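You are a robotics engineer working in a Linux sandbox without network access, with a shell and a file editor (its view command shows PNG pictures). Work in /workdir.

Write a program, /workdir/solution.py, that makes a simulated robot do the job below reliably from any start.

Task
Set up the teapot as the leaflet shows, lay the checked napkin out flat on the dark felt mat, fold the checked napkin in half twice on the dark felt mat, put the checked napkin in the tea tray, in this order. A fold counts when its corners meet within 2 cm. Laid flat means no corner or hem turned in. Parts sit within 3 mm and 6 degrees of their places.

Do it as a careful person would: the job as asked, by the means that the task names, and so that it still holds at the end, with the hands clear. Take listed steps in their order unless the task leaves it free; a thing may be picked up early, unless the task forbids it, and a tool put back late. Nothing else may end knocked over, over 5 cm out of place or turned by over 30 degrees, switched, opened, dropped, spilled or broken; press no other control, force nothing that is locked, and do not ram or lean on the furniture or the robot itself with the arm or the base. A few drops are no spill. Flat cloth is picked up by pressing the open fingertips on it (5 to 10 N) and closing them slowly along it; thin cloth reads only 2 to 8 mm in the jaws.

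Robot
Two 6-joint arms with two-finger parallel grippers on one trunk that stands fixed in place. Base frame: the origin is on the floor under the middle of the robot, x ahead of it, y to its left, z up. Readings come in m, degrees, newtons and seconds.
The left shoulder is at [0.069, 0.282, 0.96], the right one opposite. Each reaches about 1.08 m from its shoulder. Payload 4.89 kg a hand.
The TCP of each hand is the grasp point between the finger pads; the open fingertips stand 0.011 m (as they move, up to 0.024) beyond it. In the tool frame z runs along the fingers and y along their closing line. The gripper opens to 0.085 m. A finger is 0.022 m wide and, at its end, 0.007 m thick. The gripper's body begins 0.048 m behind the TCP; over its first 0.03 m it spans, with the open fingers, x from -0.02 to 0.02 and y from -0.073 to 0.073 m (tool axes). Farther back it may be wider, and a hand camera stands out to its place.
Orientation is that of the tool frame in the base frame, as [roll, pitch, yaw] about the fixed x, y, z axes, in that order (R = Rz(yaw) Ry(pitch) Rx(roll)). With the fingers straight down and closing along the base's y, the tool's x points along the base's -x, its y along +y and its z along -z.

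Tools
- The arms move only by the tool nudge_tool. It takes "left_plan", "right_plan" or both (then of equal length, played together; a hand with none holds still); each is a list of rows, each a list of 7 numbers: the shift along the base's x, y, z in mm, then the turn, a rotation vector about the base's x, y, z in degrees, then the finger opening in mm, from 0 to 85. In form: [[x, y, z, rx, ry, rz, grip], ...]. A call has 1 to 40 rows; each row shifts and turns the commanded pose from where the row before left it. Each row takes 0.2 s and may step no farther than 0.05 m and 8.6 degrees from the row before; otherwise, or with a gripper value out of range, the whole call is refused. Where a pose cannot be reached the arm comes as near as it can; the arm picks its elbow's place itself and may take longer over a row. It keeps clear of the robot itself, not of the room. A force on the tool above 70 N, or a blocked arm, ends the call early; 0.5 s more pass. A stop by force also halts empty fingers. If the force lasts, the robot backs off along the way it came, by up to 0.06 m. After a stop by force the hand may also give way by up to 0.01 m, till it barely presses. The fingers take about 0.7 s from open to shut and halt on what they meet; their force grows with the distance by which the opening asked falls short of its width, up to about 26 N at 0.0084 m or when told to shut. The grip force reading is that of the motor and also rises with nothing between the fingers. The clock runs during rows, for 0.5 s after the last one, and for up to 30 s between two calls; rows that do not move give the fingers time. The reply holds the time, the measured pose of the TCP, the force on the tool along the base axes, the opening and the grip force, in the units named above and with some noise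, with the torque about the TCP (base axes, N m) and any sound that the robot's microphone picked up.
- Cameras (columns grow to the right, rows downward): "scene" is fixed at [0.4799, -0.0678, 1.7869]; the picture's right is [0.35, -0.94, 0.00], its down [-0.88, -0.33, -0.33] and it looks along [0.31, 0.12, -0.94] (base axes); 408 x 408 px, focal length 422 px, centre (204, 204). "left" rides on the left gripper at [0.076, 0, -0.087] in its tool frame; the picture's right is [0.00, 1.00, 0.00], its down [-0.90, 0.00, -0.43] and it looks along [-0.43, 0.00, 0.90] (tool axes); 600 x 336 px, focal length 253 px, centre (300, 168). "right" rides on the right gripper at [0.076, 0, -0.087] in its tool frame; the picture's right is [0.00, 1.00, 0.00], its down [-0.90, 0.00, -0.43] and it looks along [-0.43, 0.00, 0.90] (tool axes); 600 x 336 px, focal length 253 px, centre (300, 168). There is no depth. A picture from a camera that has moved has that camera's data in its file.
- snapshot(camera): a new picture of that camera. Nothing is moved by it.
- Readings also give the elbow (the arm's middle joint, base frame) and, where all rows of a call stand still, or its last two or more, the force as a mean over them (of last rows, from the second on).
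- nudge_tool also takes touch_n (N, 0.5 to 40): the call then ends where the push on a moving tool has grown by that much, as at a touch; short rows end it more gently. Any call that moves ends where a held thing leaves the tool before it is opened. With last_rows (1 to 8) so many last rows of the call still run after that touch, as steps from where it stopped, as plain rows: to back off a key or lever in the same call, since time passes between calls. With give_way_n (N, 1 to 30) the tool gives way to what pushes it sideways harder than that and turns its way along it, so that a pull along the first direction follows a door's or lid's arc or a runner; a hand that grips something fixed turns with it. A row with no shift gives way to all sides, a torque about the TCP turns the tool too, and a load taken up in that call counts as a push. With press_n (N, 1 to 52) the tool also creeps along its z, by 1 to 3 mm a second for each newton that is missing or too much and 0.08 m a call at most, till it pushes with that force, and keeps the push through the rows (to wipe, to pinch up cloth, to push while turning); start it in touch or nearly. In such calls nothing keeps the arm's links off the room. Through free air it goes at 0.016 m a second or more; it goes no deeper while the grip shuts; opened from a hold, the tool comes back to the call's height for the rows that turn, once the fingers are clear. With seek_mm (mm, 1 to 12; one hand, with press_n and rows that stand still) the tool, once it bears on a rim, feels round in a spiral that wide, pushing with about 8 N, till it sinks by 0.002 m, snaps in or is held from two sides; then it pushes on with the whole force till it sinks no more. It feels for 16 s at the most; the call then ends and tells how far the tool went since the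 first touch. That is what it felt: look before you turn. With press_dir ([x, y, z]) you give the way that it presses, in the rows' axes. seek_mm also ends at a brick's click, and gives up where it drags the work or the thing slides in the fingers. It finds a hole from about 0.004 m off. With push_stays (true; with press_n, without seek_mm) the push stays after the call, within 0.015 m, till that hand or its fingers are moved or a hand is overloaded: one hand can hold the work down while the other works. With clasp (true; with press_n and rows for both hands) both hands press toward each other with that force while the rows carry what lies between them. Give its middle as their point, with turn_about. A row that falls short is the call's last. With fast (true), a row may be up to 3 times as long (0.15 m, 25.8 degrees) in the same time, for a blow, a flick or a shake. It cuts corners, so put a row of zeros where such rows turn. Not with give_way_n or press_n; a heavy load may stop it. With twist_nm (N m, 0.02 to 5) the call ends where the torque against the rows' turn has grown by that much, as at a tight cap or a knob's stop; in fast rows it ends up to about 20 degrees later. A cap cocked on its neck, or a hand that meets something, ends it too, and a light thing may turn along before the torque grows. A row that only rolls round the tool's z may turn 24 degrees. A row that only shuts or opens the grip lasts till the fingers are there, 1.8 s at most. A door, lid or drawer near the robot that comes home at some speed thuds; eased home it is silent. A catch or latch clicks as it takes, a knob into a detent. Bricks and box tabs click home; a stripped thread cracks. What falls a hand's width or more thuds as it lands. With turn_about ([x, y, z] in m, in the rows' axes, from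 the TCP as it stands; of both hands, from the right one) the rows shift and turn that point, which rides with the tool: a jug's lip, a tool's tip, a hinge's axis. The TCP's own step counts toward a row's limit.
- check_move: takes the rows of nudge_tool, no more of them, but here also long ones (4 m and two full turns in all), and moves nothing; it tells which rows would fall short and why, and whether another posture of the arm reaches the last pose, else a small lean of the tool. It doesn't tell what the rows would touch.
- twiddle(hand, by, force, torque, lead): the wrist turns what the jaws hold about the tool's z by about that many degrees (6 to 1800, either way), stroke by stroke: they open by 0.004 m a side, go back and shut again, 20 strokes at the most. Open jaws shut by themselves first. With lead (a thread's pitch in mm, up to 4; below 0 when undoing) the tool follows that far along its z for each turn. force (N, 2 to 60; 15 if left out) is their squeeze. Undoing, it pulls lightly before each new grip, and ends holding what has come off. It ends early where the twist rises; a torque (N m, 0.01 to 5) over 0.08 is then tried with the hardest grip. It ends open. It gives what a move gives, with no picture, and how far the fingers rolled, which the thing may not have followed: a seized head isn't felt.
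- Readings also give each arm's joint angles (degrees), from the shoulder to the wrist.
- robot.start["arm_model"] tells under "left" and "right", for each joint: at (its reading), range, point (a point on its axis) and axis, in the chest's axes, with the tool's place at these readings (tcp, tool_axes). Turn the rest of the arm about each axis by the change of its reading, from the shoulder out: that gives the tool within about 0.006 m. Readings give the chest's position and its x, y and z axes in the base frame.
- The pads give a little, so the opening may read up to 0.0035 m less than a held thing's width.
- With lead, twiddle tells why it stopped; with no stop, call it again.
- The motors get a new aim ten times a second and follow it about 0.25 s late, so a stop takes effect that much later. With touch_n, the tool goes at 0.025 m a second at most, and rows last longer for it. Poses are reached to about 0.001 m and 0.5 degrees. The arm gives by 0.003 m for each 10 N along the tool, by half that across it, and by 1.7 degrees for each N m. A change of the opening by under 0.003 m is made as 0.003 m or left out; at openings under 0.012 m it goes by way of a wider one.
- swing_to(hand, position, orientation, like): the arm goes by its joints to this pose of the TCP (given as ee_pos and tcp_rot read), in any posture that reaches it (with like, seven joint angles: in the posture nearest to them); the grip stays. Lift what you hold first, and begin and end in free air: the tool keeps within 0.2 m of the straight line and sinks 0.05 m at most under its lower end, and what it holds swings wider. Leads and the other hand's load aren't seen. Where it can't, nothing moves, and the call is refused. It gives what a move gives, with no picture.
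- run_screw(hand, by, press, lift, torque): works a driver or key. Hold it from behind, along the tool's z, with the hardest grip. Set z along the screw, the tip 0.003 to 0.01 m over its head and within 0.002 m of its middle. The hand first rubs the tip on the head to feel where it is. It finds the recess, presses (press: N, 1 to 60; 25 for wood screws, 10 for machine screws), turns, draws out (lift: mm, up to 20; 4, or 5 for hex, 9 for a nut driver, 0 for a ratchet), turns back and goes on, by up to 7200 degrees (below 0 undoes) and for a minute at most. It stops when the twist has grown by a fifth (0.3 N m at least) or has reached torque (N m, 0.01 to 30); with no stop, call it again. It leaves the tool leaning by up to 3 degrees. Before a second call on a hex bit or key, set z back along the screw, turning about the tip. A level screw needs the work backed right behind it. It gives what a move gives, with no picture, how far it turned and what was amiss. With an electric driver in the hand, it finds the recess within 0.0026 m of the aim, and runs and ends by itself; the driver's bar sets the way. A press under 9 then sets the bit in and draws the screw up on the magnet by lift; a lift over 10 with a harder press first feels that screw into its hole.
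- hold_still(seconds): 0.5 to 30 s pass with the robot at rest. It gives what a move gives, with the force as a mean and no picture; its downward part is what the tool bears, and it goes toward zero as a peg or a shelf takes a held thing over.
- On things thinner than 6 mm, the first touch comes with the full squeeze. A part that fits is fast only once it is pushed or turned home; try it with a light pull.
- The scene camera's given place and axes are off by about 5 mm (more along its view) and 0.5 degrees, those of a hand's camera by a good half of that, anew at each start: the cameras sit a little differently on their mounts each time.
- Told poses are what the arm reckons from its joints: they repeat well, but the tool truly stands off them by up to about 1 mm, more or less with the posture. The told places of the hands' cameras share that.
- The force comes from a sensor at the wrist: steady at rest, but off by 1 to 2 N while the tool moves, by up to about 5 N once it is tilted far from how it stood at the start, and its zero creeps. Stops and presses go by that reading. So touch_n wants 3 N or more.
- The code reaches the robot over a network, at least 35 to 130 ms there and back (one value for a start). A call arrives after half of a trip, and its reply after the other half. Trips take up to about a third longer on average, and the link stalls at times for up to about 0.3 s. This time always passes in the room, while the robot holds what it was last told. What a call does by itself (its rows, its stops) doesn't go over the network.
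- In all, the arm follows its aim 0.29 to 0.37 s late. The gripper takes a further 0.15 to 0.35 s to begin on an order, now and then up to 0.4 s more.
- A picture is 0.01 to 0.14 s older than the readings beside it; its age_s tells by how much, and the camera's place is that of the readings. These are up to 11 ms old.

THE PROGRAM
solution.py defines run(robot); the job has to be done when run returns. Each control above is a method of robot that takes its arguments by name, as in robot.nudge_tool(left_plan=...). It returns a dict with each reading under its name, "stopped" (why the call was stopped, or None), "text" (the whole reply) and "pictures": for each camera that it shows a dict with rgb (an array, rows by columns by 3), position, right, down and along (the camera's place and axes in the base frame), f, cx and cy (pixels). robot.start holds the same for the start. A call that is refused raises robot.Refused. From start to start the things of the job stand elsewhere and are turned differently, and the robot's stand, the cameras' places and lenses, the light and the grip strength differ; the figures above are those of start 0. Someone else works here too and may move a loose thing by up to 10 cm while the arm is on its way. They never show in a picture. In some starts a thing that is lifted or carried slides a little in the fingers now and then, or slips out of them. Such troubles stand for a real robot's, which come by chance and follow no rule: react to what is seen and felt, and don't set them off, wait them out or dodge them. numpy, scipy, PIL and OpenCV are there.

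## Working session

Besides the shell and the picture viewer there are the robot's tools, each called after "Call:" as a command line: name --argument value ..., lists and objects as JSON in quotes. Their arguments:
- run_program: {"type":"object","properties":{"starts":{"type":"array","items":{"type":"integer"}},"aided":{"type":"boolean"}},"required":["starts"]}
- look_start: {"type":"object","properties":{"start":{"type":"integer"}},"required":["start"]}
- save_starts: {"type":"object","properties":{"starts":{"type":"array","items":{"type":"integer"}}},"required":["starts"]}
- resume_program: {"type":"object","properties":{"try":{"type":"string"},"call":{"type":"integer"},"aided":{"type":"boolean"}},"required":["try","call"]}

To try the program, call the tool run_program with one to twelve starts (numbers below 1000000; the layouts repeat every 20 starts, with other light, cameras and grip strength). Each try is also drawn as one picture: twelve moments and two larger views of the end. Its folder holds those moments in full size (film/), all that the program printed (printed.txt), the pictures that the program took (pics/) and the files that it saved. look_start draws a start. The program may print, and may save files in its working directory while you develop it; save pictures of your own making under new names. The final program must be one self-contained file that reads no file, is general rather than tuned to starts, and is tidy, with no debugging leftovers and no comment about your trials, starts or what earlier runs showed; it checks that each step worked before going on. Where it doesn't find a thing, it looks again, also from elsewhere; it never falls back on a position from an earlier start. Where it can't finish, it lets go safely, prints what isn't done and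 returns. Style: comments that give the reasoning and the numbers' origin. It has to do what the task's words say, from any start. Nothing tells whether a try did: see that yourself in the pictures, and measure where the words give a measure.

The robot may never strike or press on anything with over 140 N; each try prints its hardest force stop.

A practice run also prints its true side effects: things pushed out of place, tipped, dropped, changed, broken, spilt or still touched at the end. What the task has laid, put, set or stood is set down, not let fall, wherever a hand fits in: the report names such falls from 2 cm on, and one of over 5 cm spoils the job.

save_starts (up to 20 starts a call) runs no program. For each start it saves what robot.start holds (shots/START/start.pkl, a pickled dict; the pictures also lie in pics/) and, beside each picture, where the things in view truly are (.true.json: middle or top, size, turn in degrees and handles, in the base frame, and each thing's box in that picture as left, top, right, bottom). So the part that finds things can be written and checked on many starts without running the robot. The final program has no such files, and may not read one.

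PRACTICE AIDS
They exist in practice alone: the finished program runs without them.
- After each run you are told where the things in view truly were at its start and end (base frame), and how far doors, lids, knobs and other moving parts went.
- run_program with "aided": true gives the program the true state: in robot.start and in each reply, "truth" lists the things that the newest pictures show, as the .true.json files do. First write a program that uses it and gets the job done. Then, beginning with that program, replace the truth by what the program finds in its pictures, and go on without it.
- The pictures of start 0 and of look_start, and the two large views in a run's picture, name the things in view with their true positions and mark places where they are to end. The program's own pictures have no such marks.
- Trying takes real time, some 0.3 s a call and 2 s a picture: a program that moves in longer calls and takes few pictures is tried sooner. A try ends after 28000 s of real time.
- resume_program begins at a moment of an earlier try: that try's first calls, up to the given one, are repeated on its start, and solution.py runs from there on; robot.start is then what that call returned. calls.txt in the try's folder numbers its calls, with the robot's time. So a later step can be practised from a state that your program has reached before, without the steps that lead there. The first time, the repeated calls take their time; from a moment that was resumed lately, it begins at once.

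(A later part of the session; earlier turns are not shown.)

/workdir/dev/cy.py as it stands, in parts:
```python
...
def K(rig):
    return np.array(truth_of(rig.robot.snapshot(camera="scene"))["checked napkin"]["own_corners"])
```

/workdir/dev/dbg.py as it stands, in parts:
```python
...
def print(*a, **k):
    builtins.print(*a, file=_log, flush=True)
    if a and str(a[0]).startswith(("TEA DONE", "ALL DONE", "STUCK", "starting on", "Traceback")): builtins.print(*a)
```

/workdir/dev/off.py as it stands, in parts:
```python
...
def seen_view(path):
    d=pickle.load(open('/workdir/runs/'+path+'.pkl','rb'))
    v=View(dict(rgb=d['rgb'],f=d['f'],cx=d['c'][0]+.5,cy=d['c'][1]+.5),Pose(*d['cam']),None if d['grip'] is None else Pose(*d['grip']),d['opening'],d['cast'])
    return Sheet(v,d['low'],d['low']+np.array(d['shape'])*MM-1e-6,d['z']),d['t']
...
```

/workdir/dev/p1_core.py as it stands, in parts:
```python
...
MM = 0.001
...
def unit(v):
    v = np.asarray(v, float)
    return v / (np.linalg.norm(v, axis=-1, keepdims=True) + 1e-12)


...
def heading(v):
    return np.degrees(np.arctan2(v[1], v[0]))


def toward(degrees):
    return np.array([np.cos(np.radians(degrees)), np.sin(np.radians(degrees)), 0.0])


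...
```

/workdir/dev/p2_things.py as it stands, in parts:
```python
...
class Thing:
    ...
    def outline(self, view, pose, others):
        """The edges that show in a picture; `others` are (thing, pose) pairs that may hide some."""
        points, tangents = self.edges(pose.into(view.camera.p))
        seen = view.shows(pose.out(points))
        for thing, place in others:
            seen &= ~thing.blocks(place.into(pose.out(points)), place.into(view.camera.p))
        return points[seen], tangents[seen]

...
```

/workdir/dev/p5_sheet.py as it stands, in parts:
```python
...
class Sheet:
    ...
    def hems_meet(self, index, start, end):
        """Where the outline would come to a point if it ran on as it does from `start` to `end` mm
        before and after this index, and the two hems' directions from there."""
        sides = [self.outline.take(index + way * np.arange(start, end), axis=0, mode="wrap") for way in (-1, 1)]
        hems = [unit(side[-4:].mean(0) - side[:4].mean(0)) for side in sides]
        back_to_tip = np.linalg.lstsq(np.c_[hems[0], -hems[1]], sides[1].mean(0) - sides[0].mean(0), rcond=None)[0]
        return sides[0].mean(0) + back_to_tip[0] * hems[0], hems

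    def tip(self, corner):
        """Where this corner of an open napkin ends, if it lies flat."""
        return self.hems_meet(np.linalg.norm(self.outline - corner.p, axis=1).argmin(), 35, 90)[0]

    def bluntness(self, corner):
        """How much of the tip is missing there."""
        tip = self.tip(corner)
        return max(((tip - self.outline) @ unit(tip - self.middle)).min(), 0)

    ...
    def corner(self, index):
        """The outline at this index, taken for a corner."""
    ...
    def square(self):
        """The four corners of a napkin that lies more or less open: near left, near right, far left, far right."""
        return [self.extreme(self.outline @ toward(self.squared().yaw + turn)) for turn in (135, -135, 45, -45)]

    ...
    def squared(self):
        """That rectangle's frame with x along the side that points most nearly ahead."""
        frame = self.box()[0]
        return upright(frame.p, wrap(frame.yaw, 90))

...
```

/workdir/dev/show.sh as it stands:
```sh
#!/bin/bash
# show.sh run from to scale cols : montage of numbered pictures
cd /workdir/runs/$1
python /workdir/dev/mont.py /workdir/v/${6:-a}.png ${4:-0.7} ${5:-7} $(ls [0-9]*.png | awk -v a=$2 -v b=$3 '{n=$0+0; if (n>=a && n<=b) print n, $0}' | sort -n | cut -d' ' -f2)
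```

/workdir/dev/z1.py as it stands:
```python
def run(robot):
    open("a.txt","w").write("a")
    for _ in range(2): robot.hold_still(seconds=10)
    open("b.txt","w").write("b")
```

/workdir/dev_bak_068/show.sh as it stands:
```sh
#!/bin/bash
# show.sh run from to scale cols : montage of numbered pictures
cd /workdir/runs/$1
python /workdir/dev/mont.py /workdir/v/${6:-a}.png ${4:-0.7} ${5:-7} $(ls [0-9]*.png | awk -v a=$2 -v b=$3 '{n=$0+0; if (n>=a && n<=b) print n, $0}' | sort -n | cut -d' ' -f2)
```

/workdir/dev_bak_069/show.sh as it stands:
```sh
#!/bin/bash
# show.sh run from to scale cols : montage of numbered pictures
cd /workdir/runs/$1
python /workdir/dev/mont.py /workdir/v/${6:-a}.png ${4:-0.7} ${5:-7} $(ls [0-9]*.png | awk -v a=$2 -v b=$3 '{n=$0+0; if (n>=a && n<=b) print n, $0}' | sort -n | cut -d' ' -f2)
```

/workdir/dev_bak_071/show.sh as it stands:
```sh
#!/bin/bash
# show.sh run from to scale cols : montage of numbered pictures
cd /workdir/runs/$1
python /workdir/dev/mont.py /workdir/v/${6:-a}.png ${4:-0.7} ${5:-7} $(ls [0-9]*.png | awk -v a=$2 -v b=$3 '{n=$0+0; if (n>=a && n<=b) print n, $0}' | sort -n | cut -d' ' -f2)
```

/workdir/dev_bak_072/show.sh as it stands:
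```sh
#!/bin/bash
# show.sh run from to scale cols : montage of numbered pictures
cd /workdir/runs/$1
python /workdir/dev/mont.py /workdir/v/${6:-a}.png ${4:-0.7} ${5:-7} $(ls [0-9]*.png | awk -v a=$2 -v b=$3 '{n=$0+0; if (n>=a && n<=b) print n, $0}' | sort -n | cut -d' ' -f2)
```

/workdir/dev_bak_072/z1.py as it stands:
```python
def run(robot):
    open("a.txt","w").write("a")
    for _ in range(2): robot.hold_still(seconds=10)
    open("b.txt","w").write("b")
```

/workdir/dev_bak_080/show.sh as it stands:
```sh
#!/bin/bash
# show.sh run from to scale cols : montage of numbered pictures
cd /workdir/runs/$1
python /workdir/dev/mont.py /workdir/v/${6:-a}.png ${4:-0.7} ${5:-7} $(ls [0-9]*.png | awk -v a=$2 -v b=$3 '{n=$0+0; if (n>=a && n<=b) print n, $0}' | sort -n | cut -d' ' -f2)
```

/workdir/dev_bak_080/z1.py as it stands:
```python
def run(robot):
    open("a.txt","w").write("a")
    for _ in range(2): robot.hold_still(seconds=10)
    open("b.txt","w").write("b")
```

```bash
cd /workdir/dev; sed -n 97,147p /workdir/runs/082_start110/log.txt | cut -c1-220; ./show.sh 082_start110 11 21 0.9 4
```

```text
feel left 740.608 741.863 [-1.2  0.5  4.4] 0.0
feel right 741.044 743.542 [-1.5  0.   4. ] 0.0
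01look t 515.8 open 0.32 top 0.799 K [[786, 351, 741], [784, 232, 743], [807, 132, 745], [854, 306, 741]] near 103.0 all 220.0
02close t 521.0 open 0.32 top 0.799 K [[786, 351, 741], [784, 232, 743], [807, 132, 745], [854, 306, 741]] near 103.0 all 220.0
shut [('left', 2.0, 5.3)]
03look t 559.7 open 0.52 top 0.771 K [[736, 440, 749], [720, 258, 741], [791, 54, 744], [685, 172, 741]] near 183.0 all 390.0
kite 0.361 0.034 0.968
04close t 565.7 open 0.51 top 0.774 K [[748, 420, 749], [720, 258, 741], [791, 54, 744], [685, 172, 741]] near 165.0 all 369.0
shut [('right', 2.0, 31.1)]
05hang t 587.6 open 0.21 K [[1000, 178, 956], [965, 1, 779], [990, -198, 961], [983, -19, 823]] tips [[996, 146, 951], [996, -168, 954]] w [2.0, 2.0]
06hang t 592.0 open 0.46 K [[662, 175, 760], [833, -5, 744], [650, -198, 767], [782, -19, 744]] tips [[651, 145, 755], [651, -168, 756]] w [2.0, 2.0]
07look t 600.6 open 0.47 top 0.779 K [[651, 176, 745], [833, -6, 744], [650, -198, 768], [781, -19, 744]] near 234.0 all 375.0
tip 0.242 0.233 0.548
08close t 608.9 open 0.47 top 0.779 K [[651, 176, 744], [833, -6, 744], [661, -188, 767], [781, -19, 744]] near 234.0 all 365.0
shut [('left', 2.4, 11.1)]
09hang t 632.4 open 0.18 K [[590, 143, 850], [577, -118, 797], [568, -153, 1066], [573, 59, 1029]] tips [[566, 67, 1042], [567, -130, 1044]] w [2.0, 2.0]
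10hang t 638.1 open 0.81 K [[764, 156, 744], [701, -113, 747], [961, -153, 773], [945, 54, 744]] tips [[947, 66, 754], [946, -129, 756]] w [2.0, 2.0]
11look t 652.2 open 0.83 top 0.774 K [[763, 155, 744], [701, -113, 748], [969, -154, 757], [945, 53, 744]] near 271.0 all 372.0
flat? 0.807 0.012 False [97, 96, 61, 0] [1, 3, 3, 0] 0
flat? 0.807 0.012 False [97, 96, 61, 0] [1, 3, 3, 0] 0
smooth -1 -4.0 0.062 [ 0.8004 -0.0133  0.746 ] [array([-0.0834, -0.0156, -0.    ]), array([-0.0471, -0.0267, -0.    ])]
12look t 672.6 open 0.98 top 0.756 K [[677, 138, 744], [655, -139, 747], [932, -159, 749], [917, 70, 744]] near 278.0 all 391.0
flat? 0.961 0.006 True [97, 96, 53, 93] [1, 2, 8, 0] 0
13look t 704.4 open 1.0 top 0.753 K [[660, 122, 744], [637, -155, 747], [914, -175, 748], [913, 69, 744]] near 278.0 all 391.0
flat? 0.971 0.005 False [97, 96, 80, 93] [1, 2, 14, 0] 0
smooth 1 -4.0 0.005 [ 0.8037 -0.0397  0.746 ] [array([ 0.0277,  0.0079, -0.    ]), array([ 0.02  , -0.0123, -0.    ])]
14look t 728.8 open 0.99 top 0.752 K [[686, 129, 744], [657, -144, 747], [931, -175, 747], [935, 73, 744]] near 275.0 all 390.0
flat? 0.963 0.004 True [97, 95, 0, 94] [2, 1, 17, 0] 0
15look t 761.7 open 1.0 top 0.752 K [[688, 131, 744], [661, -143, 747], [937, -171, 746], [935, 74, 744]] near 275.0 all 391.0
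flat? 0.972 0.007 True [97, 96, 0, 93] [0, 2, 10, 0] 0
smooth 1 -4.0 0 [ 0.8206 -0.0393  0.746 ] [array([0.0132, 0.0112, 0.    ]), array([ 0.0142, -0.0181, -0.    ])]
16look t 784.4 open 0.97 top 0.752 K [[700, 131, 744], [679, -142, 747], [951, -168, 748], [940, 76, 745]] near 273.0 all 390.0
flat? 0.953 0.007 True [97, 96, 0, 93] [2, 2, 32, 0] 0
flat? 0.953 0.007 True [97, 96, 0, 93] [2, 2, 32, 0] 0
smooth 1 -4.0 0.02 [ 0.8484 -0.0329  0.746 ] [array([0.0459, 0.0053, 0.    ]), array([ 0.027 , -0.0124, -0.    ])]
17look t 808.9 open 0.96 top 0.756 K [[749, 147, 744], [712, -125, 747], [981, -167, 749], [970, 74, 747]] near 272.0 all 390.0
flat? 0.941 0.005 False [96, 96, 0, 89] [2, 2, 3, 0] 0
flat? 0.941 0.005 False [96, 96, 0, 89] [2, 2, 3, 0] 0
smooth -1 -4.0 0.042 [ 0.8004 -0.0133  0.746 ] [array([-0.0716, -0.0088, -0.    ]), array([-0.0579, -0.0152, -0.    ])]
18look t 830.5 open 0.99 top 0.754 K [[678, 137, 744], [656, -140, 747], [933, -162, 748], [929, 77, 744]] near 278.0 all 393.0
flat? 0.963 0.006 True [97, 95, 0, 94] [1, 1, 12, 0] 0
19look t 863.3 open 1.0 top 0.751 K [[680, 137, 744], [657, -139, 747], [933, -163, 747], [924, 80, 745]] near 277.0 all 392.0
flat? 0.972 0.007 True [97, 96, 0, 94] [1, 1, 13, 0] 0
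smooth 1 -4.0 0 [ 0.8136 -0.0322  0.746 ] [array([0.016 , 0.0124, 0.    ]), array([ 0.0113, -0.0176, -0.    ])]
20look t 886.7 open 0.98 top 0.752 K [[693, 139, 744], [671, -134, 747], [943, -162, 750], [933, 80, 746]] near 273.0 all 391.0
flat? 0.958 0.008 True [97, 96, 0, 91] [1, 1, 12, 0] 0
21look t 919.6 open 0.99 top 0.751 K [[694, 140, 744], [671, -134, 747], [944, -161, 748], [934, 82, 744]] near 274.0 all 391.0
flat? 0.963 0.004 True [97, 95, 0, 93] [1, 1, 30, 0] 0
smooth 1 -4.0 0.02 [ 0.8484 -0.0249  0.746 ] [array([0.0515, 0.0055, 0.    ]), array([ 0.0339, -0.012 , -0.    ])]
22look t 944.5 open 0.97 top 0.754 K [[750, 155, 744], [712, -116, 747], [980, -163, 749], [977, 77, 746]] near 272.0 all 392.0
starting on the napkin again: it does not come out flat
```

View /workdir/v/a.png

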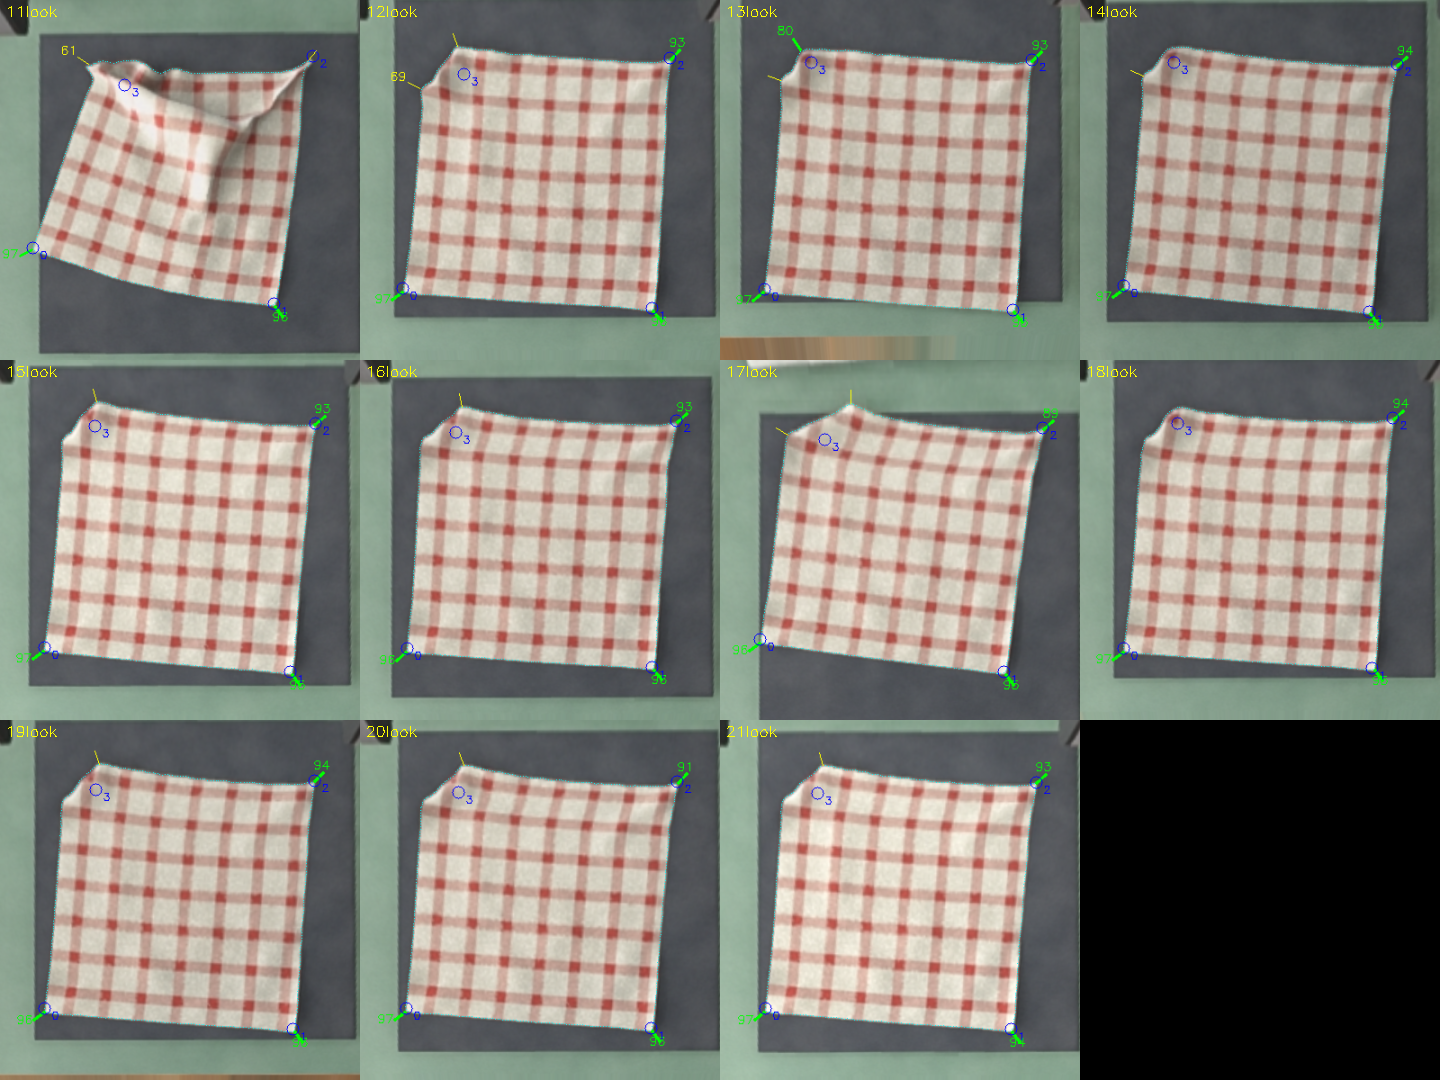

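```bash
cd /workdir/dev; grep -l "pkl" f*.py u*.py z1.py lib.py q*.py | head -20; cat lib.py; grep -n "call\|^" /workdir/runs/082_start110/calls.txt | awk '{print}' | grep -n "67[0-9]\.\|66[0-9]\." | head -20
```

```text
f4.py
fing.py
fing2.py
q1.py
q3.py
q4.py
q6.py
import os
_d=os.path.dirname(os.path.abspath(__file__))
import glob
for _f in sorted(glob.glob(_d+'/p[0-9]_*.py')): exec(compile(open(_f).read(),_f,'exec'))
from tl import *
def mount_of(run,cam):
    fs=sorted(glob.glob(f'/workdir/runs/{run}/pics/*_{cam}.png'))[:3]
    return camera_on_tool([ld(f) for f in fs])[0]
def hview(p,mount,opening=85,cast=(0,0)):
    g=told_pose(p)@CAMERA.inverse()
    return View(p,g@mount,g,opening,cast)
def draw(view,items,sc=3,crop=None,rot=True):
    im=cv2.resize(view.rgb[:,:,::-1],None,fx=sc,fy=sc,interpolation=cv2.INTER_CUBIC)
    allp=[]
    for th,pose in items:
        pts,t=th.edges(pose.into(view.camera.p)); pts=pose.out(pts); pts=pts[view.shows(pts)]
        px=(view.pixel(pts)+.5)*sc-.5; allp.append(px)
        for x,y in px: cv2.circle(im,(int(round(x)),int(round(y))),1,(0,0,255),-1)
    if crop:
        a=np.concatenate(allp); c=(a.min(0)+a.max(0))/2
        im=cv2.getRectSubPix(im,(crop,crop),tuple(map(float,c)))
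    return cv2.rotate(im,cv2.ROTATE_180) if rot else im
def save(ims,name='a',cols=3):
    H=max(i.shape[0] for i in ims); W=max(i.shape[1] for i in ims); rows=(len(ims)+cols-1)//cols
    M=np.zeros((rows*H,min(cols,len(ims))*W,3),np.uint8)
    for k,i in enumerate(ims): M[k//cols*H:k//cols*H+i.shape[0],k%cols*W:k%cols*W+i.shape[1]]=i
    cv2.imwrite(f'/workdir/v/{name}.png',M)
363:363:363 660.3 s nudge_tool
364:364:364 664.9 s nudge_tool
365:365:365 666.2 s nudge_tool
366:366:366 669.1 s nudge_tool
367:367:367 671.5 s nudge_tool
368:368:368 672.6 s nudge_tool
369:369:369 672.6 s snapshot
370:370:370 678.0 s nudge_tool
371:371:371 679.5 s nudge_tool
```

```bash
cd /workdir/dev; cat f7.py | head -40; cat mk.sh; cat p3_table.py
```

```text
from off import *
import lib; lib.snap=lambda *a:None
for c in (0.07,-0.03,-0.13):
    f,table=fake(c); n=Napkin(table); L,R=table.rig.hands
    for t in PARTS: table.place[t]=upright(table.place[WARMER].p+(0,0,0.05 if t is POT else 0),-90)
    put(f,R,table.parked(R),85); n.holds=lambda h:True
    for p,yaw in (((0.743,0.05,0),90),((0.87,c-0.08,0),-135),((0.74,0.1,0),-30)):
        pose=n.pinch_pose(L,np.array(p),yaw,42)
        if pose is None: print('none',c,p); continue
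        put(f,L,pose); n.draw_out(); report(f,table,'draw')
    put(f,R,n.pinch_pose(R,np.array((0.743,-0.03,0)),90,42))
    n.hang(0,0.3,0.02,[(-0.05, 0.23, 10), (0.17, 0.21, 30)], [(0.165, 0.187, 30), (0.01, 0.147, 25), (-0.13, 0.035, 5), (-0.175, 0.012, 0)]); report(f,table,'tri')
    sh,_=seen_view('072_start37/21look'); put(f,L,table.parked(L),85)
    n.take_fold(sh,34,10,26); print(np.array([[*(b.p*1000).round(1),w[1]] for a,b,w in f.log[-16:]])[:, [0,2,3]].T); f.log.clear()
#!/bin/bash
# mk.sh extra.py ... : solution.py = parts + extras
cd /workdir/dev
cat p[0-9]_*.py "$@" > ../solution.py
python -m py_compile ../solution.py && wc -l ../solution.py


# ---------------------------------------------------------------- what stands where

PARTS = (GLASS, TEALIGHT, CROSS, POT, INFUSER, LID)  # in the leaflet's order


def note(*words):
    print(*words)


class Table:
    """Knows where things stand, finds them again, and moves the hands safely among them."""

    def __init__(self, rig):
        self.rig = rig
        self.place = {}                      # thing -> its pose when last seen
        self.level = {}                      # hand -> height of the felt as that arm reckons it
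        self.scene_shift = np.zeros(3)       # what the scene camera's findings are off by
        self.front = 0.0                     # x of the table's near edge

    # -- surveying

    def parked(self, hand):
        """Beside and in front of the table, out of the scene camera's sight lines."""
        return tool((hand.base[0] + 0.36, hand.base[1] + hand.side * 0.03, hand.base[2] + 0.05))

    def park(self, *hands):
        for hand in hands or self.rig.hands:
            if np.linalg.norm(hand.pose.p - self.parked(hand).p) > 0.02:
                self.travel(hand, self.parked(hand))

    def scene(self):
        view = self.rig.scene()
        view.camera = view.camera.moved(self.scene_shift)
        return view

    def survey(self):
        """Calibrates the cameras and finds mat, tray, warmer and the loose parts."""
        rig = self.rig
        rig.go({hand: [self.parked(hand)] for hand in rig.hands})
        view = self.scene()
        found = MAT.candidates(view, (0.5, -0.6), (1.1, 0.6), TABLE + MAT_THICK * MM, 1)
        if not found or found[0][1] < 0.3:
            raise Stuck("the felt mat is not to be seen")
        rough = MAT.fit(view, found[0][0], (10, 10, 0, 0, 0, 5))[0]
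        rig.cast = colour_cast(view, rough)
        for hand in rig.hands:
            self.place[MAT] = self.calibrate(hand, rough)
        self.scene_shift = at(self.place[MAT].p - rough.p, 0)
        self.front = self.place[MAT].p[0] - (MAT_HALF + 35) * MM
        view = self.scene()
        middle = self.place[MAT].p
        found = TRAY.candidates(view, middle - (0.3, 0.7, 0), middle + (0.3, 0.7, 0), TABLE, 1)
        if not found or found[0][1] < 0.3:
            raise Stuck("the tea tray is not to be seen")
        self.place[TRAY] = TRAY.fit(view, found[0][0], (10, 10, 0, 0, 0, 5))[0]
        for thing in (WARMER, *PARTS):
            self.spot(thing, view)

    def calibrate(self, hand, mat):
        """Looks at the mat from two sides: the fingers tell the camera's mount, the mat's
        edges (a 36 cm square) its place and height, the felt the colour cast."""
        pictures = [self.rig.robot.start["pictures"][hand.name]]
        for yaw, back, lean in ((-20, 0.12, 0), (-50, 0.17, 15)):
            hand.go(tool(mat.p - back * toward(hand.side * yaw) + 0.24 * UP, hand.side * yaw, lean), rest=1)
            pictures.append(hand.picture())
        hand.go(self.parked(hand))
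        mount, share = camera_on_tool(pictures)
        if share > 0.5:
            hand.mount = mount
        views = [hand.view(picture) for picture in pictures[1:]]
        # The scene camera may be 2 cm off, and the tray's edge runs that near the mat's.
        fits = [max((MAT.fit(view, mat.moved(shift), (15, 15, 5, 0, 0, 3), reaches=(12, 8, 4, 2, 1.5, 1.5))
                     for shift in shifts_within(18, 18, 0, step=18)), key=lambda fit: fit[1])[0] for view in views]
        mat = upright(np.mean([fit.p for fit in fits], axis=0), fits[0].yaw)
        hand.cast = colour_cast(views[0], mat)
        self.level[hand] = mat.p[2]
        note("cal", hand.name, share, mount.p - CAMERA.p, [f.p for f in fits], hand.cast)
        return mat

    def ground(self, xy, hand=None):
        """Height of what lies under xy: felt, tray or bare table."""
        felt = self.level[hand or self.rig.right]
        if np.all(np.abs(self.place[TRAY].into(at(xy, 0))[:2]) < TRAY_INSIDE * MM):
            return felt + (TRAY_FLOOR - MAT_THICK) * MM
        if np.all(np.abs(self.place[MAT].into(at(xy, 0))[:2]) < MAT_HALF * MM):
            return felt
        return felt - MAT_THICK * MM

    def spot(self, thing, view):
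        """Looks for a thing in a scene picture, first where it last was. Tells whether it was found."""
        middle, last = self.place[MAT].p, self.place.get(thing)
        # Wood is as warm as amber glass, and the leaflet's drawings are as blue as the warmer.
        least = 0.7 if thing is GLASS else 0.45
        if last:
            for pose, score in thing.candidates(view, last.p - 0.008, last.p + 0.008, middle[2], 1):
                if score > least and abs(wrap(pose.yaw - last.yaw, 90 if thing is CROSS else 180)) * thing.turns < 10:
                    return True
        for pose, score in thing.candidates(view, middle - (0.25, 0.65, 0), middle + (0.25, 0.6, 0), middle[2], 8):
            if score > least and (thing is not WARMER or self.ground(pose.p) > self.ground(middle)):
                self.place[thing] = upright(at(pose.p, self.ground(pose.p)), pose.yaw)
                return True
        return False

    def others(self, thing):
        return [(other, pose) for other, pose in self.place.items() if other is not thing and other.solid.any()]

    def measure(self, thing, view, near, radius, z=None):
        """The thing's exact pose in a hand's picture, searched within `radius` of `near`, or None."""
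        best, best_share = None, 0.55
        for rough, score in thing.candidates(view, near - radius, near + radius, near[2] if z is None else z, 3):
            if score < 0.2 or best_share > 0.75:
                break
            for flip in (0, 180) if thing is POT else (0,):  # from afar, spout and handle look alike
                pose, share = thing.fit(view, upright(rough.p, rough.yaw + flip), (5, 5, 2, 3, 3, 5 * thing.turns),
                                        self.others(thing), reaches=(6, 4, 2.5, 1.5, 1.5))
                if share > best_share:
                    best, best_share = pose, share
        note("measure", thing.name, None if best is None else (best.p, best.yaw, best.tilt), best_share)
        return best

    def refit(self, thing, view, poses):
        """The exact pose of a thing that stands about as one of the poses does, or None."""
        pose, share = thing.seek(view, poses, (2, 2, 2, 3, 3, 3 * thing.turns), self.others(thing))
        note("refit", thing.name, (pose.p - poses[0].p) / MM, turn_of(pose.R @ poses[0].R.T), share)
        return pose if share > 0.45 else None

    def search(self, thing):
        """Looks the table over with the hands' cameras for a part that the scene camera does not show."""
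        middle = self.place[MAT].p
        for hand, aside in ((self.rig.right, 0.0), (self.rig.right, -0.28), (self.rig.left, 0.12), (self.rig.left, 0.35)):
            for ahead in (-0.1, 0.08):
                spot = middle + (ahead, aside, 0)
                self.travel(hand, tool(spot + (-0.05, 0, 0.17), 0, 5))
                view = hand.view()
                pose = self.measure(thing, view, spot, 0.2, self.ground(spot, hand))
                if pose:
                    self.place[thing] = pose
                    return
            self.park(hand)
        raise Stuck(f"the {thing.name} is not to be found")

    # -- keeping clear

    def posts(self, skip=()):
        return np.concatenate([thing.posts_at(pose) for thing, pose in self.place.items() if thing not in skip])

    def clearance(self, points, posts):
        """Least distance from the points to the posts, or to the leaflet that leans back
        from about 8 cm behind the mat."""
        middle = self.place[MAT].p
        leaflet = middle[0] + (MAT_HALF + 70) * MM + 0.4 * (points[:, 2] - middle[2]) - points[:, 0]
        low, high = points.min(0) - 0.1, points.max(0) + 0.1
        posts = posts[np.all((posts[:, :2] > low[:2]) & (posts[:, :2] < high[:2]), axis=1)]
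        gaps = np.maximum(np.linalg.norm(points[:, None, :2] - posts[:, :2], axis=2) - posts[:, 2],
                          points[:, None, 2] - posts[:, 3])
        return min(gaps.min(initial=0.1), leaflet.min())

    def route(self, start, via, goal, points, posts, margin):
        """Poses from start by way of `via` to goal, each raised as far as the posts ask, and those raises."""
        run = np.cumsum([0, apart(start.p, via), apart(via, goal.p) + 1e-6])
        shares = np.linspace(0, 1, int(max(run[2] / 0.015, swept_angle(start, goal) / 6, abs(start.p[2] - goal.p[2]) / 0.02)) + 2)
        poses = between(start, goal, shares)
        raises = []
        for pose, share in zip(poses, shares):
            pose.p[:2] = [np.interp(share * run[2], run, corners) for corners in zip(start.p[:2], via, goal.p[:2])]
            spots = pose.out(points)
            near = posts[np.linalg.norm(posts[:, :2] - pose.p[:2], axis=1) < 0.2 + posts[:, 2]]
            over = np.linalg.norm(spots[:, None, :2] - near[:, :2], axis=2) < near[:, 2] + margin
            raises.append((near[:, 3] + 0.6 * margin - spots[:, 2:])[over].max(initial=0))
        # The arm rounds corners, so it climbs two steps early and not much steeper than 45 degrees.
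        steps = np.abs(np.subtract.outer(*[np.arange(len(poses))] * 2))
        raises = (np.array(raises) - 0.02 * np.maximum(steps - 1, 0)).max(1)
        return [pose.raised(height) for pose, height in zip(poses, raises)], raises

    def travel(self, hand, goal, load=None, skip=(), land=True):
        """Goes to `goal` over or round what stands about; without `land` it stays above what is there.

        A load (points in the tool frame) goes by the lowest way, so that it does not fall far
        if it slips, and slowly over things: stretching out at 0.1 m/s, the arm sags by up to 1 cm.
        Returns why the move stopped early, or None.
        """
        start, posts, points = hand.pose, self.posts(skip), gripper_points(hand.opening)
        vias, margin, speed = [start.p[:2]], 25 * MM, 0.22
        if load is not None:
            points, margin, speed = np.concatenate([points, load]), 22 * MM, 0.08
            middle, way = (start.p + goal.p) / 2, goal.p - start.p
            vias += [(middle + along * way + aside * unit(np.cross(UP, way)))[:2]
                     for along in (-0.5, -0.25, 0, 0.25, 0.5) for aside in (-0.18, -0.12, -0.06, 0.06, 0.12, 0.18)]

        def cost(route):
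            poses, raises = route
            lengths = np.linalg.norm(np.diff([pose.p for pose in poses], axis=0), axis=1)
            beyond = min(pose.p[0] for pose in poses) < min(start.p[0], goal.p[0], self.front + 0.04) - 0.01
            return lengths @ (1 + (raises[1:] / 0.025) ** 2) + 10 * beyond + 10 * (not hand.reaches(*poses, spare=0))

        poses, raises = min((self.route(start, via, goal, points, posts, margin) for via in vias), key=cost)
        legs = [[poses[0]]] * bool(raises[0] > 3 * MM) + [poses[1:]] + [[goal]] * bool(land and raises[-1] > 0)
        for leg in legs:
            stopped = hand.go(*leg, speed=0.05 if load is not None and raises.any() else speed)
            if stopped:
                return stopped
        return None
```

```bash
cd /workdir/dev; grep -n "def seen_view" -A16 off.py; python - <<'EOT'
s=open('p5_sheet.py').read()
old=s[s.index('    def tip(self, corner):'):s.index('    def bluntness(self, corner):')]
new='''    def tip(self, corner):
        """Where this corner of an open napkin ends, if it lies flat. The hems are followed from
        the middle of what may be a blunt end."""
        reach = self.outline @ toward(self.squared().yaw + 45 + 90 * np.floor((heading(corner.p - self.middle) - self.squared().yaw) / 90))
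        end = self.outline[reach > reach.max() - 8 * MM].mean(0)
        return self.hems_meet(np.linalg.norm(self.outline - end, axis=1).argmin(), 42, 95)[0]

'''
open('p5_sheet.py','w').write(s.replace(old,new))
EOT
cat > f12.py <<'EOT'
from off import *
import lib,glob,re; lib.note=lambda *a:None
rows=[]
for d in sorted(glob.glob('/workdir/runs/0[78][1-5]_*')):
    try: L=open(d+'/log.txt').read().split('\n')
    except: continue
    for i,l in enumerate(L[:-1]):
        m=re.match(r'(\d+look) t',l)
        if m and L[i+1].startswith('flat?') and float(L[i+1].split()[1])>0.945:
            sh,t=seen_view(d.split('/')[-1]+'/'+m[1]); K=np.array(t['own_corners']) if isinstance(t,dict) else np.array(t)
            for k,c in enumerate(sh.square()):
                old=sh.hems_meet(np.linalg.norm(sh.outline-c.p,axis=1).argmin(),35,90)[0]
                ob=max(((old-sh.outline)@unit(old-sh.middle)).min(),0)
                tip=sh.tip(c); j=np.linalg.norm(K[:,:2]-tip[:2],axis=1).argmin()
                rows.append((d[-12:]+m[1],k,ob/MM,sh.bluntness(c)/MM,(tip-K[j])[:2]@unit(tip-sh.middle)[:2]/MM,K[j,2]*1000-744))
import pickle; pickle.dump(rows,open('/tmp/bl.pkl','wb'))
a=np.array([r[2:] for r in rows]); print(len(a))
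ok=a[:,2]<7; print('flat ones: old',np.percentile(a[ok,0],[50,95,100]),'new',np.percentile(a[ok,1],[50,95,100]))
for r in rows:
    if r[4]>=7 or r[3]>6: print(r[0],r[1],np.round(r[2:],1))
EOT
python f12.py
```

```text
3:def seen_view(path):
4-    d=pickle.load(open('/workdir/runs/'+path+'.pkl','rb'))
5-    v=View(dict(rgb=d['rgb'],f=d['f'],cx=d['c'][0]+.5,cy=d['c'][1]+.5),Pose(*d['cam']),None if d['grip'] is None else Pose(*d['grip']),d['opening'],d['cast'])
6-    return Sheet(v,d['low'],d['low']+np.array(d['shape'])*MM-1e-6,d['z']),d['t']
7-class Fake:
8-    """kinematic stand-in: records poses"""
9-    def __init__(s,start): s.start=start; s.r={k:v for k,v in start.items() if k!='pictures'}; s.r['stopped']=None; s.log=[]
10-    def hold_still(s,**k): return s.r
11-    def nudge_tool(s,**k):
12-        n=len(k.get('left_plan',k.get('right_plan')))
13-        for i in range(n):
14-            for h in ('left','right'):
15-                if h+'_plan' in k:
16-                    row=k[h+'_plan'][i]
17-                    assert np.linalg.norm(row[:3])<=50.01 and np.linalg.norm(row[3:6])<=8.61,row
18-                    s.r[h+'_ee_pos']=np.array(s.r[h+'_ee_pos'])+np.array(row[:3])*MM
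19-                    R=turned(row[3:6])@Rotation.from_euler('xyz',s.r[h+'_tcp_rot'],degrees=True).as_matrix()
836
flat ones: old [0.2806 4.872  9.7056] new [0.     4.1104 8.6294]
s/071_start015look 1 [ 7.5  7.6  9.6 12. ]
s/071_start016look 1 [ 5.7  5.4  9.2 12. ]
/071_start2135look 2 [ 3.8  4.   9.7 10. ]
/071_start2233look 1 [12.8 11.4 17.3 11. ]
/071_start2234look 1 [12.9 11.7 18.2 11. ]
/071_start2235look 1 [12.8 10.5 15.8 11. ]
/071_start2236look 1 [11.9 10.4 16.3 11. ]
/071_start2344look 1 [5.9 6.3 9.3 9. ]
/071_start2345look 1 [ 6.8  7.3 10.5 12. ]
/071_start2419look 1 [12.4 11.1 19.  11. ]
/071_start2420look 1 [13.1 11.2 18.6 11. ]
/071_start2436look 1 [ 7.4  7.6 14.  10. ]
/071_start2613look 1 [ 6.4  6.5 10.3 14. ]
/071_start2615look 1 [ 5.5  5.9 10.2 11. ]
/071_start2630look 1 [ 5.5  5.2  8.5 12. ]
/071_start3527look 3 [7.  7.1 8.5 0. ]
s/071_start825look 3 [ 6.5  7.9 10.7  9. ]
s/071_start826look 3 [5.1 4.8 7.2 8. ]
/072_start3912look 2 [ 1.4  0.   8.3 11. ]
/072_start4216look 1 [ 4.7  4.5  7.6 10. ]
/072_start4216look 2 [6.9 7.  2.8 0. ]
/072_start4217look 2 [8.9 8.2 2.4 0. ]
/072_start4218look 1 [ 4.2  4.7  8.  10. ]
/072_start4218look 2 [5.4 6.1 1.8 0. ]
/072_start4219look 1 [ 4.4  4.6  7.2 10. ]
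/072_start4413look 1 [10.7  9.5 15.3 11. ]
/072_start4414look 1 [10.5  9.3 14.  11. ]
/072_start4415look 1 [10.8  9.1 14.9 11. ]
/072_start4416look 1 [10.3  8.9 13.8 11. ]
/075_start4012look 1 [12.3 10.  15.  11. ]
/075_start4080look 3 [ 1.2  0.8  7.7 11. ]
/075_start4357look 2 [11.7 13.2 10.9  0. ]
/075_start4357look 3 [7.5 7.7 5.  0. ]
/075_start4358look 3 [6.9 7.3 5.1 0. ]
/075_start4359look 2 [12.1 11.5  8.2  0. ]
/075_start4359look 3 [6.9 6.5 3.  0. ]
/075_start4360look 2 [11.  10.7  8.3  0. ]
/075_start4360look 3 [7.7 6.4 3.1 0. ]
/075_start4361look 2 [7.8 8.4 5.4 0. ]
/075_start4361look 3 [8.5 7.3 3.9 0. ]
/075_start4362look 2 [9.7 8.3 4.8 0. ]
/075_start4362look 3 [6.  6.2 3.4 0. ]
/075_start4363look 2 [8.8 8.6 4.6 0. ]
/075_start4363look 3 [7.5 6.1 3.5 0. ]
/075_start4712look 1 [ 8.4  6.7  9.9 12. ]
/075_start4812look 1 [12.5 10.3 16.1 11. ]
/075_start5013look 1 [12.4  9.5 14.9 10. ]
/075_start5112look 1 [12.8 10.9 16.1 10. ]
/075_start5141look 1 [14.1 13.8 20.2 11. ]
/075_start5142look 1 [ 7.6  7.   7.7 12. ]
/075_start5172look 2 [ 2.1  2.4  8.1 10. ]
/075_start5173look 2 [ 3.2  3.1  8.4 10. ]
/075_start5193look 1 [ 9.3  9.2 12.3 12. ]
/075_start5194look 1 [ 6.   6.2  7.7 13. ]
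/075_start5312look 1 [11.8 10.1 17.3 13. ]
/075_start5372look 1 [14.1 12.2 22.8 14. ]
/075_start5372look 2 [ 6.3  4.4 10.1  2. ]
/075_start5373look 1 [14.2 12.7 22.2 14. ]
/075_start5373look 2 [6.7 5.5 7.2 0. ]
/075_start5374look 1 [12.6 12.1 14.3 18. ]
/075_start5375look 1 [11.6  9.6 14.2 18. ]
/075_start5376look 1 [10.9 10.  13.8 18. ]
/075_start5377look 1 [10.7 10.6 14.2 18. ]
/075_start5378look 1 [10.   9.1 13.3 18. ]
/075_start5379look 1 [10.7 10.  14.1 18. ]
/075_start5380look 1 [ 8.6  7.6 10.8 18. ]
/075_start5381look 1 [ 9.9  9.7 12.9 19. ]
/075_start5382look 1 [ 8.3  7.6 11.1 18. ]
/075_start5383look 1 [ 9.6  9.7 12.6 19. ]
/075_start5384look 1 [ 8.5  6.6 10.1 18. ]
/075_start5444look 0 [3.1 3.4 7.3 8. ]
/075_start5514look 2 [ 0.  0.  8. 13.]
/075_start5515look 2 [ 0.   0.   8.2 13. ]
/075_start6414look 2 [17.1 17.  18.6  0. ]
/075_start6415look 2 [12.2 14.9 22.   0. ]
/075_start6416look 2 [12.9 14.1 19.7  0. ]
/075_start6417look 2 [ 6.5  6.8 11.8 10. ]
082_start10538look 3 [ 0.   0.   7.5 15. ]
082_start10712look 2 [ 9.   7.5 20.9 24. ]
082_start10942look 3 [ 2.5  0.6  7.7 11. ]
082_start11012look 2 [ 8.5 20.8 48.   0. ]
082_start11013look 2 [14.6 18.3 33.7  0. ]
082_start11014look 2 [17.7 22.5 37.2  0. ]
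082_start11015look 2 [10.4 27.  46.   0. ]
082_start11016look 2 [32.7 32.8 51.2  1. ]
082_start11018look 2 [12.8 24.1 38.5  0. ]
082_start11019look 2 [13.1 28.5 48.6  1. ]
082_start11020look 2 [12.2 34.6 55.4  2. ]
082_start11021look 2 [30.8 32.6 52.6  0. ]
082_start11112look 1 [12.  10.5 16.  11. ]
082_start11113look 1 [12.5 10.9 17.  11. ]
```

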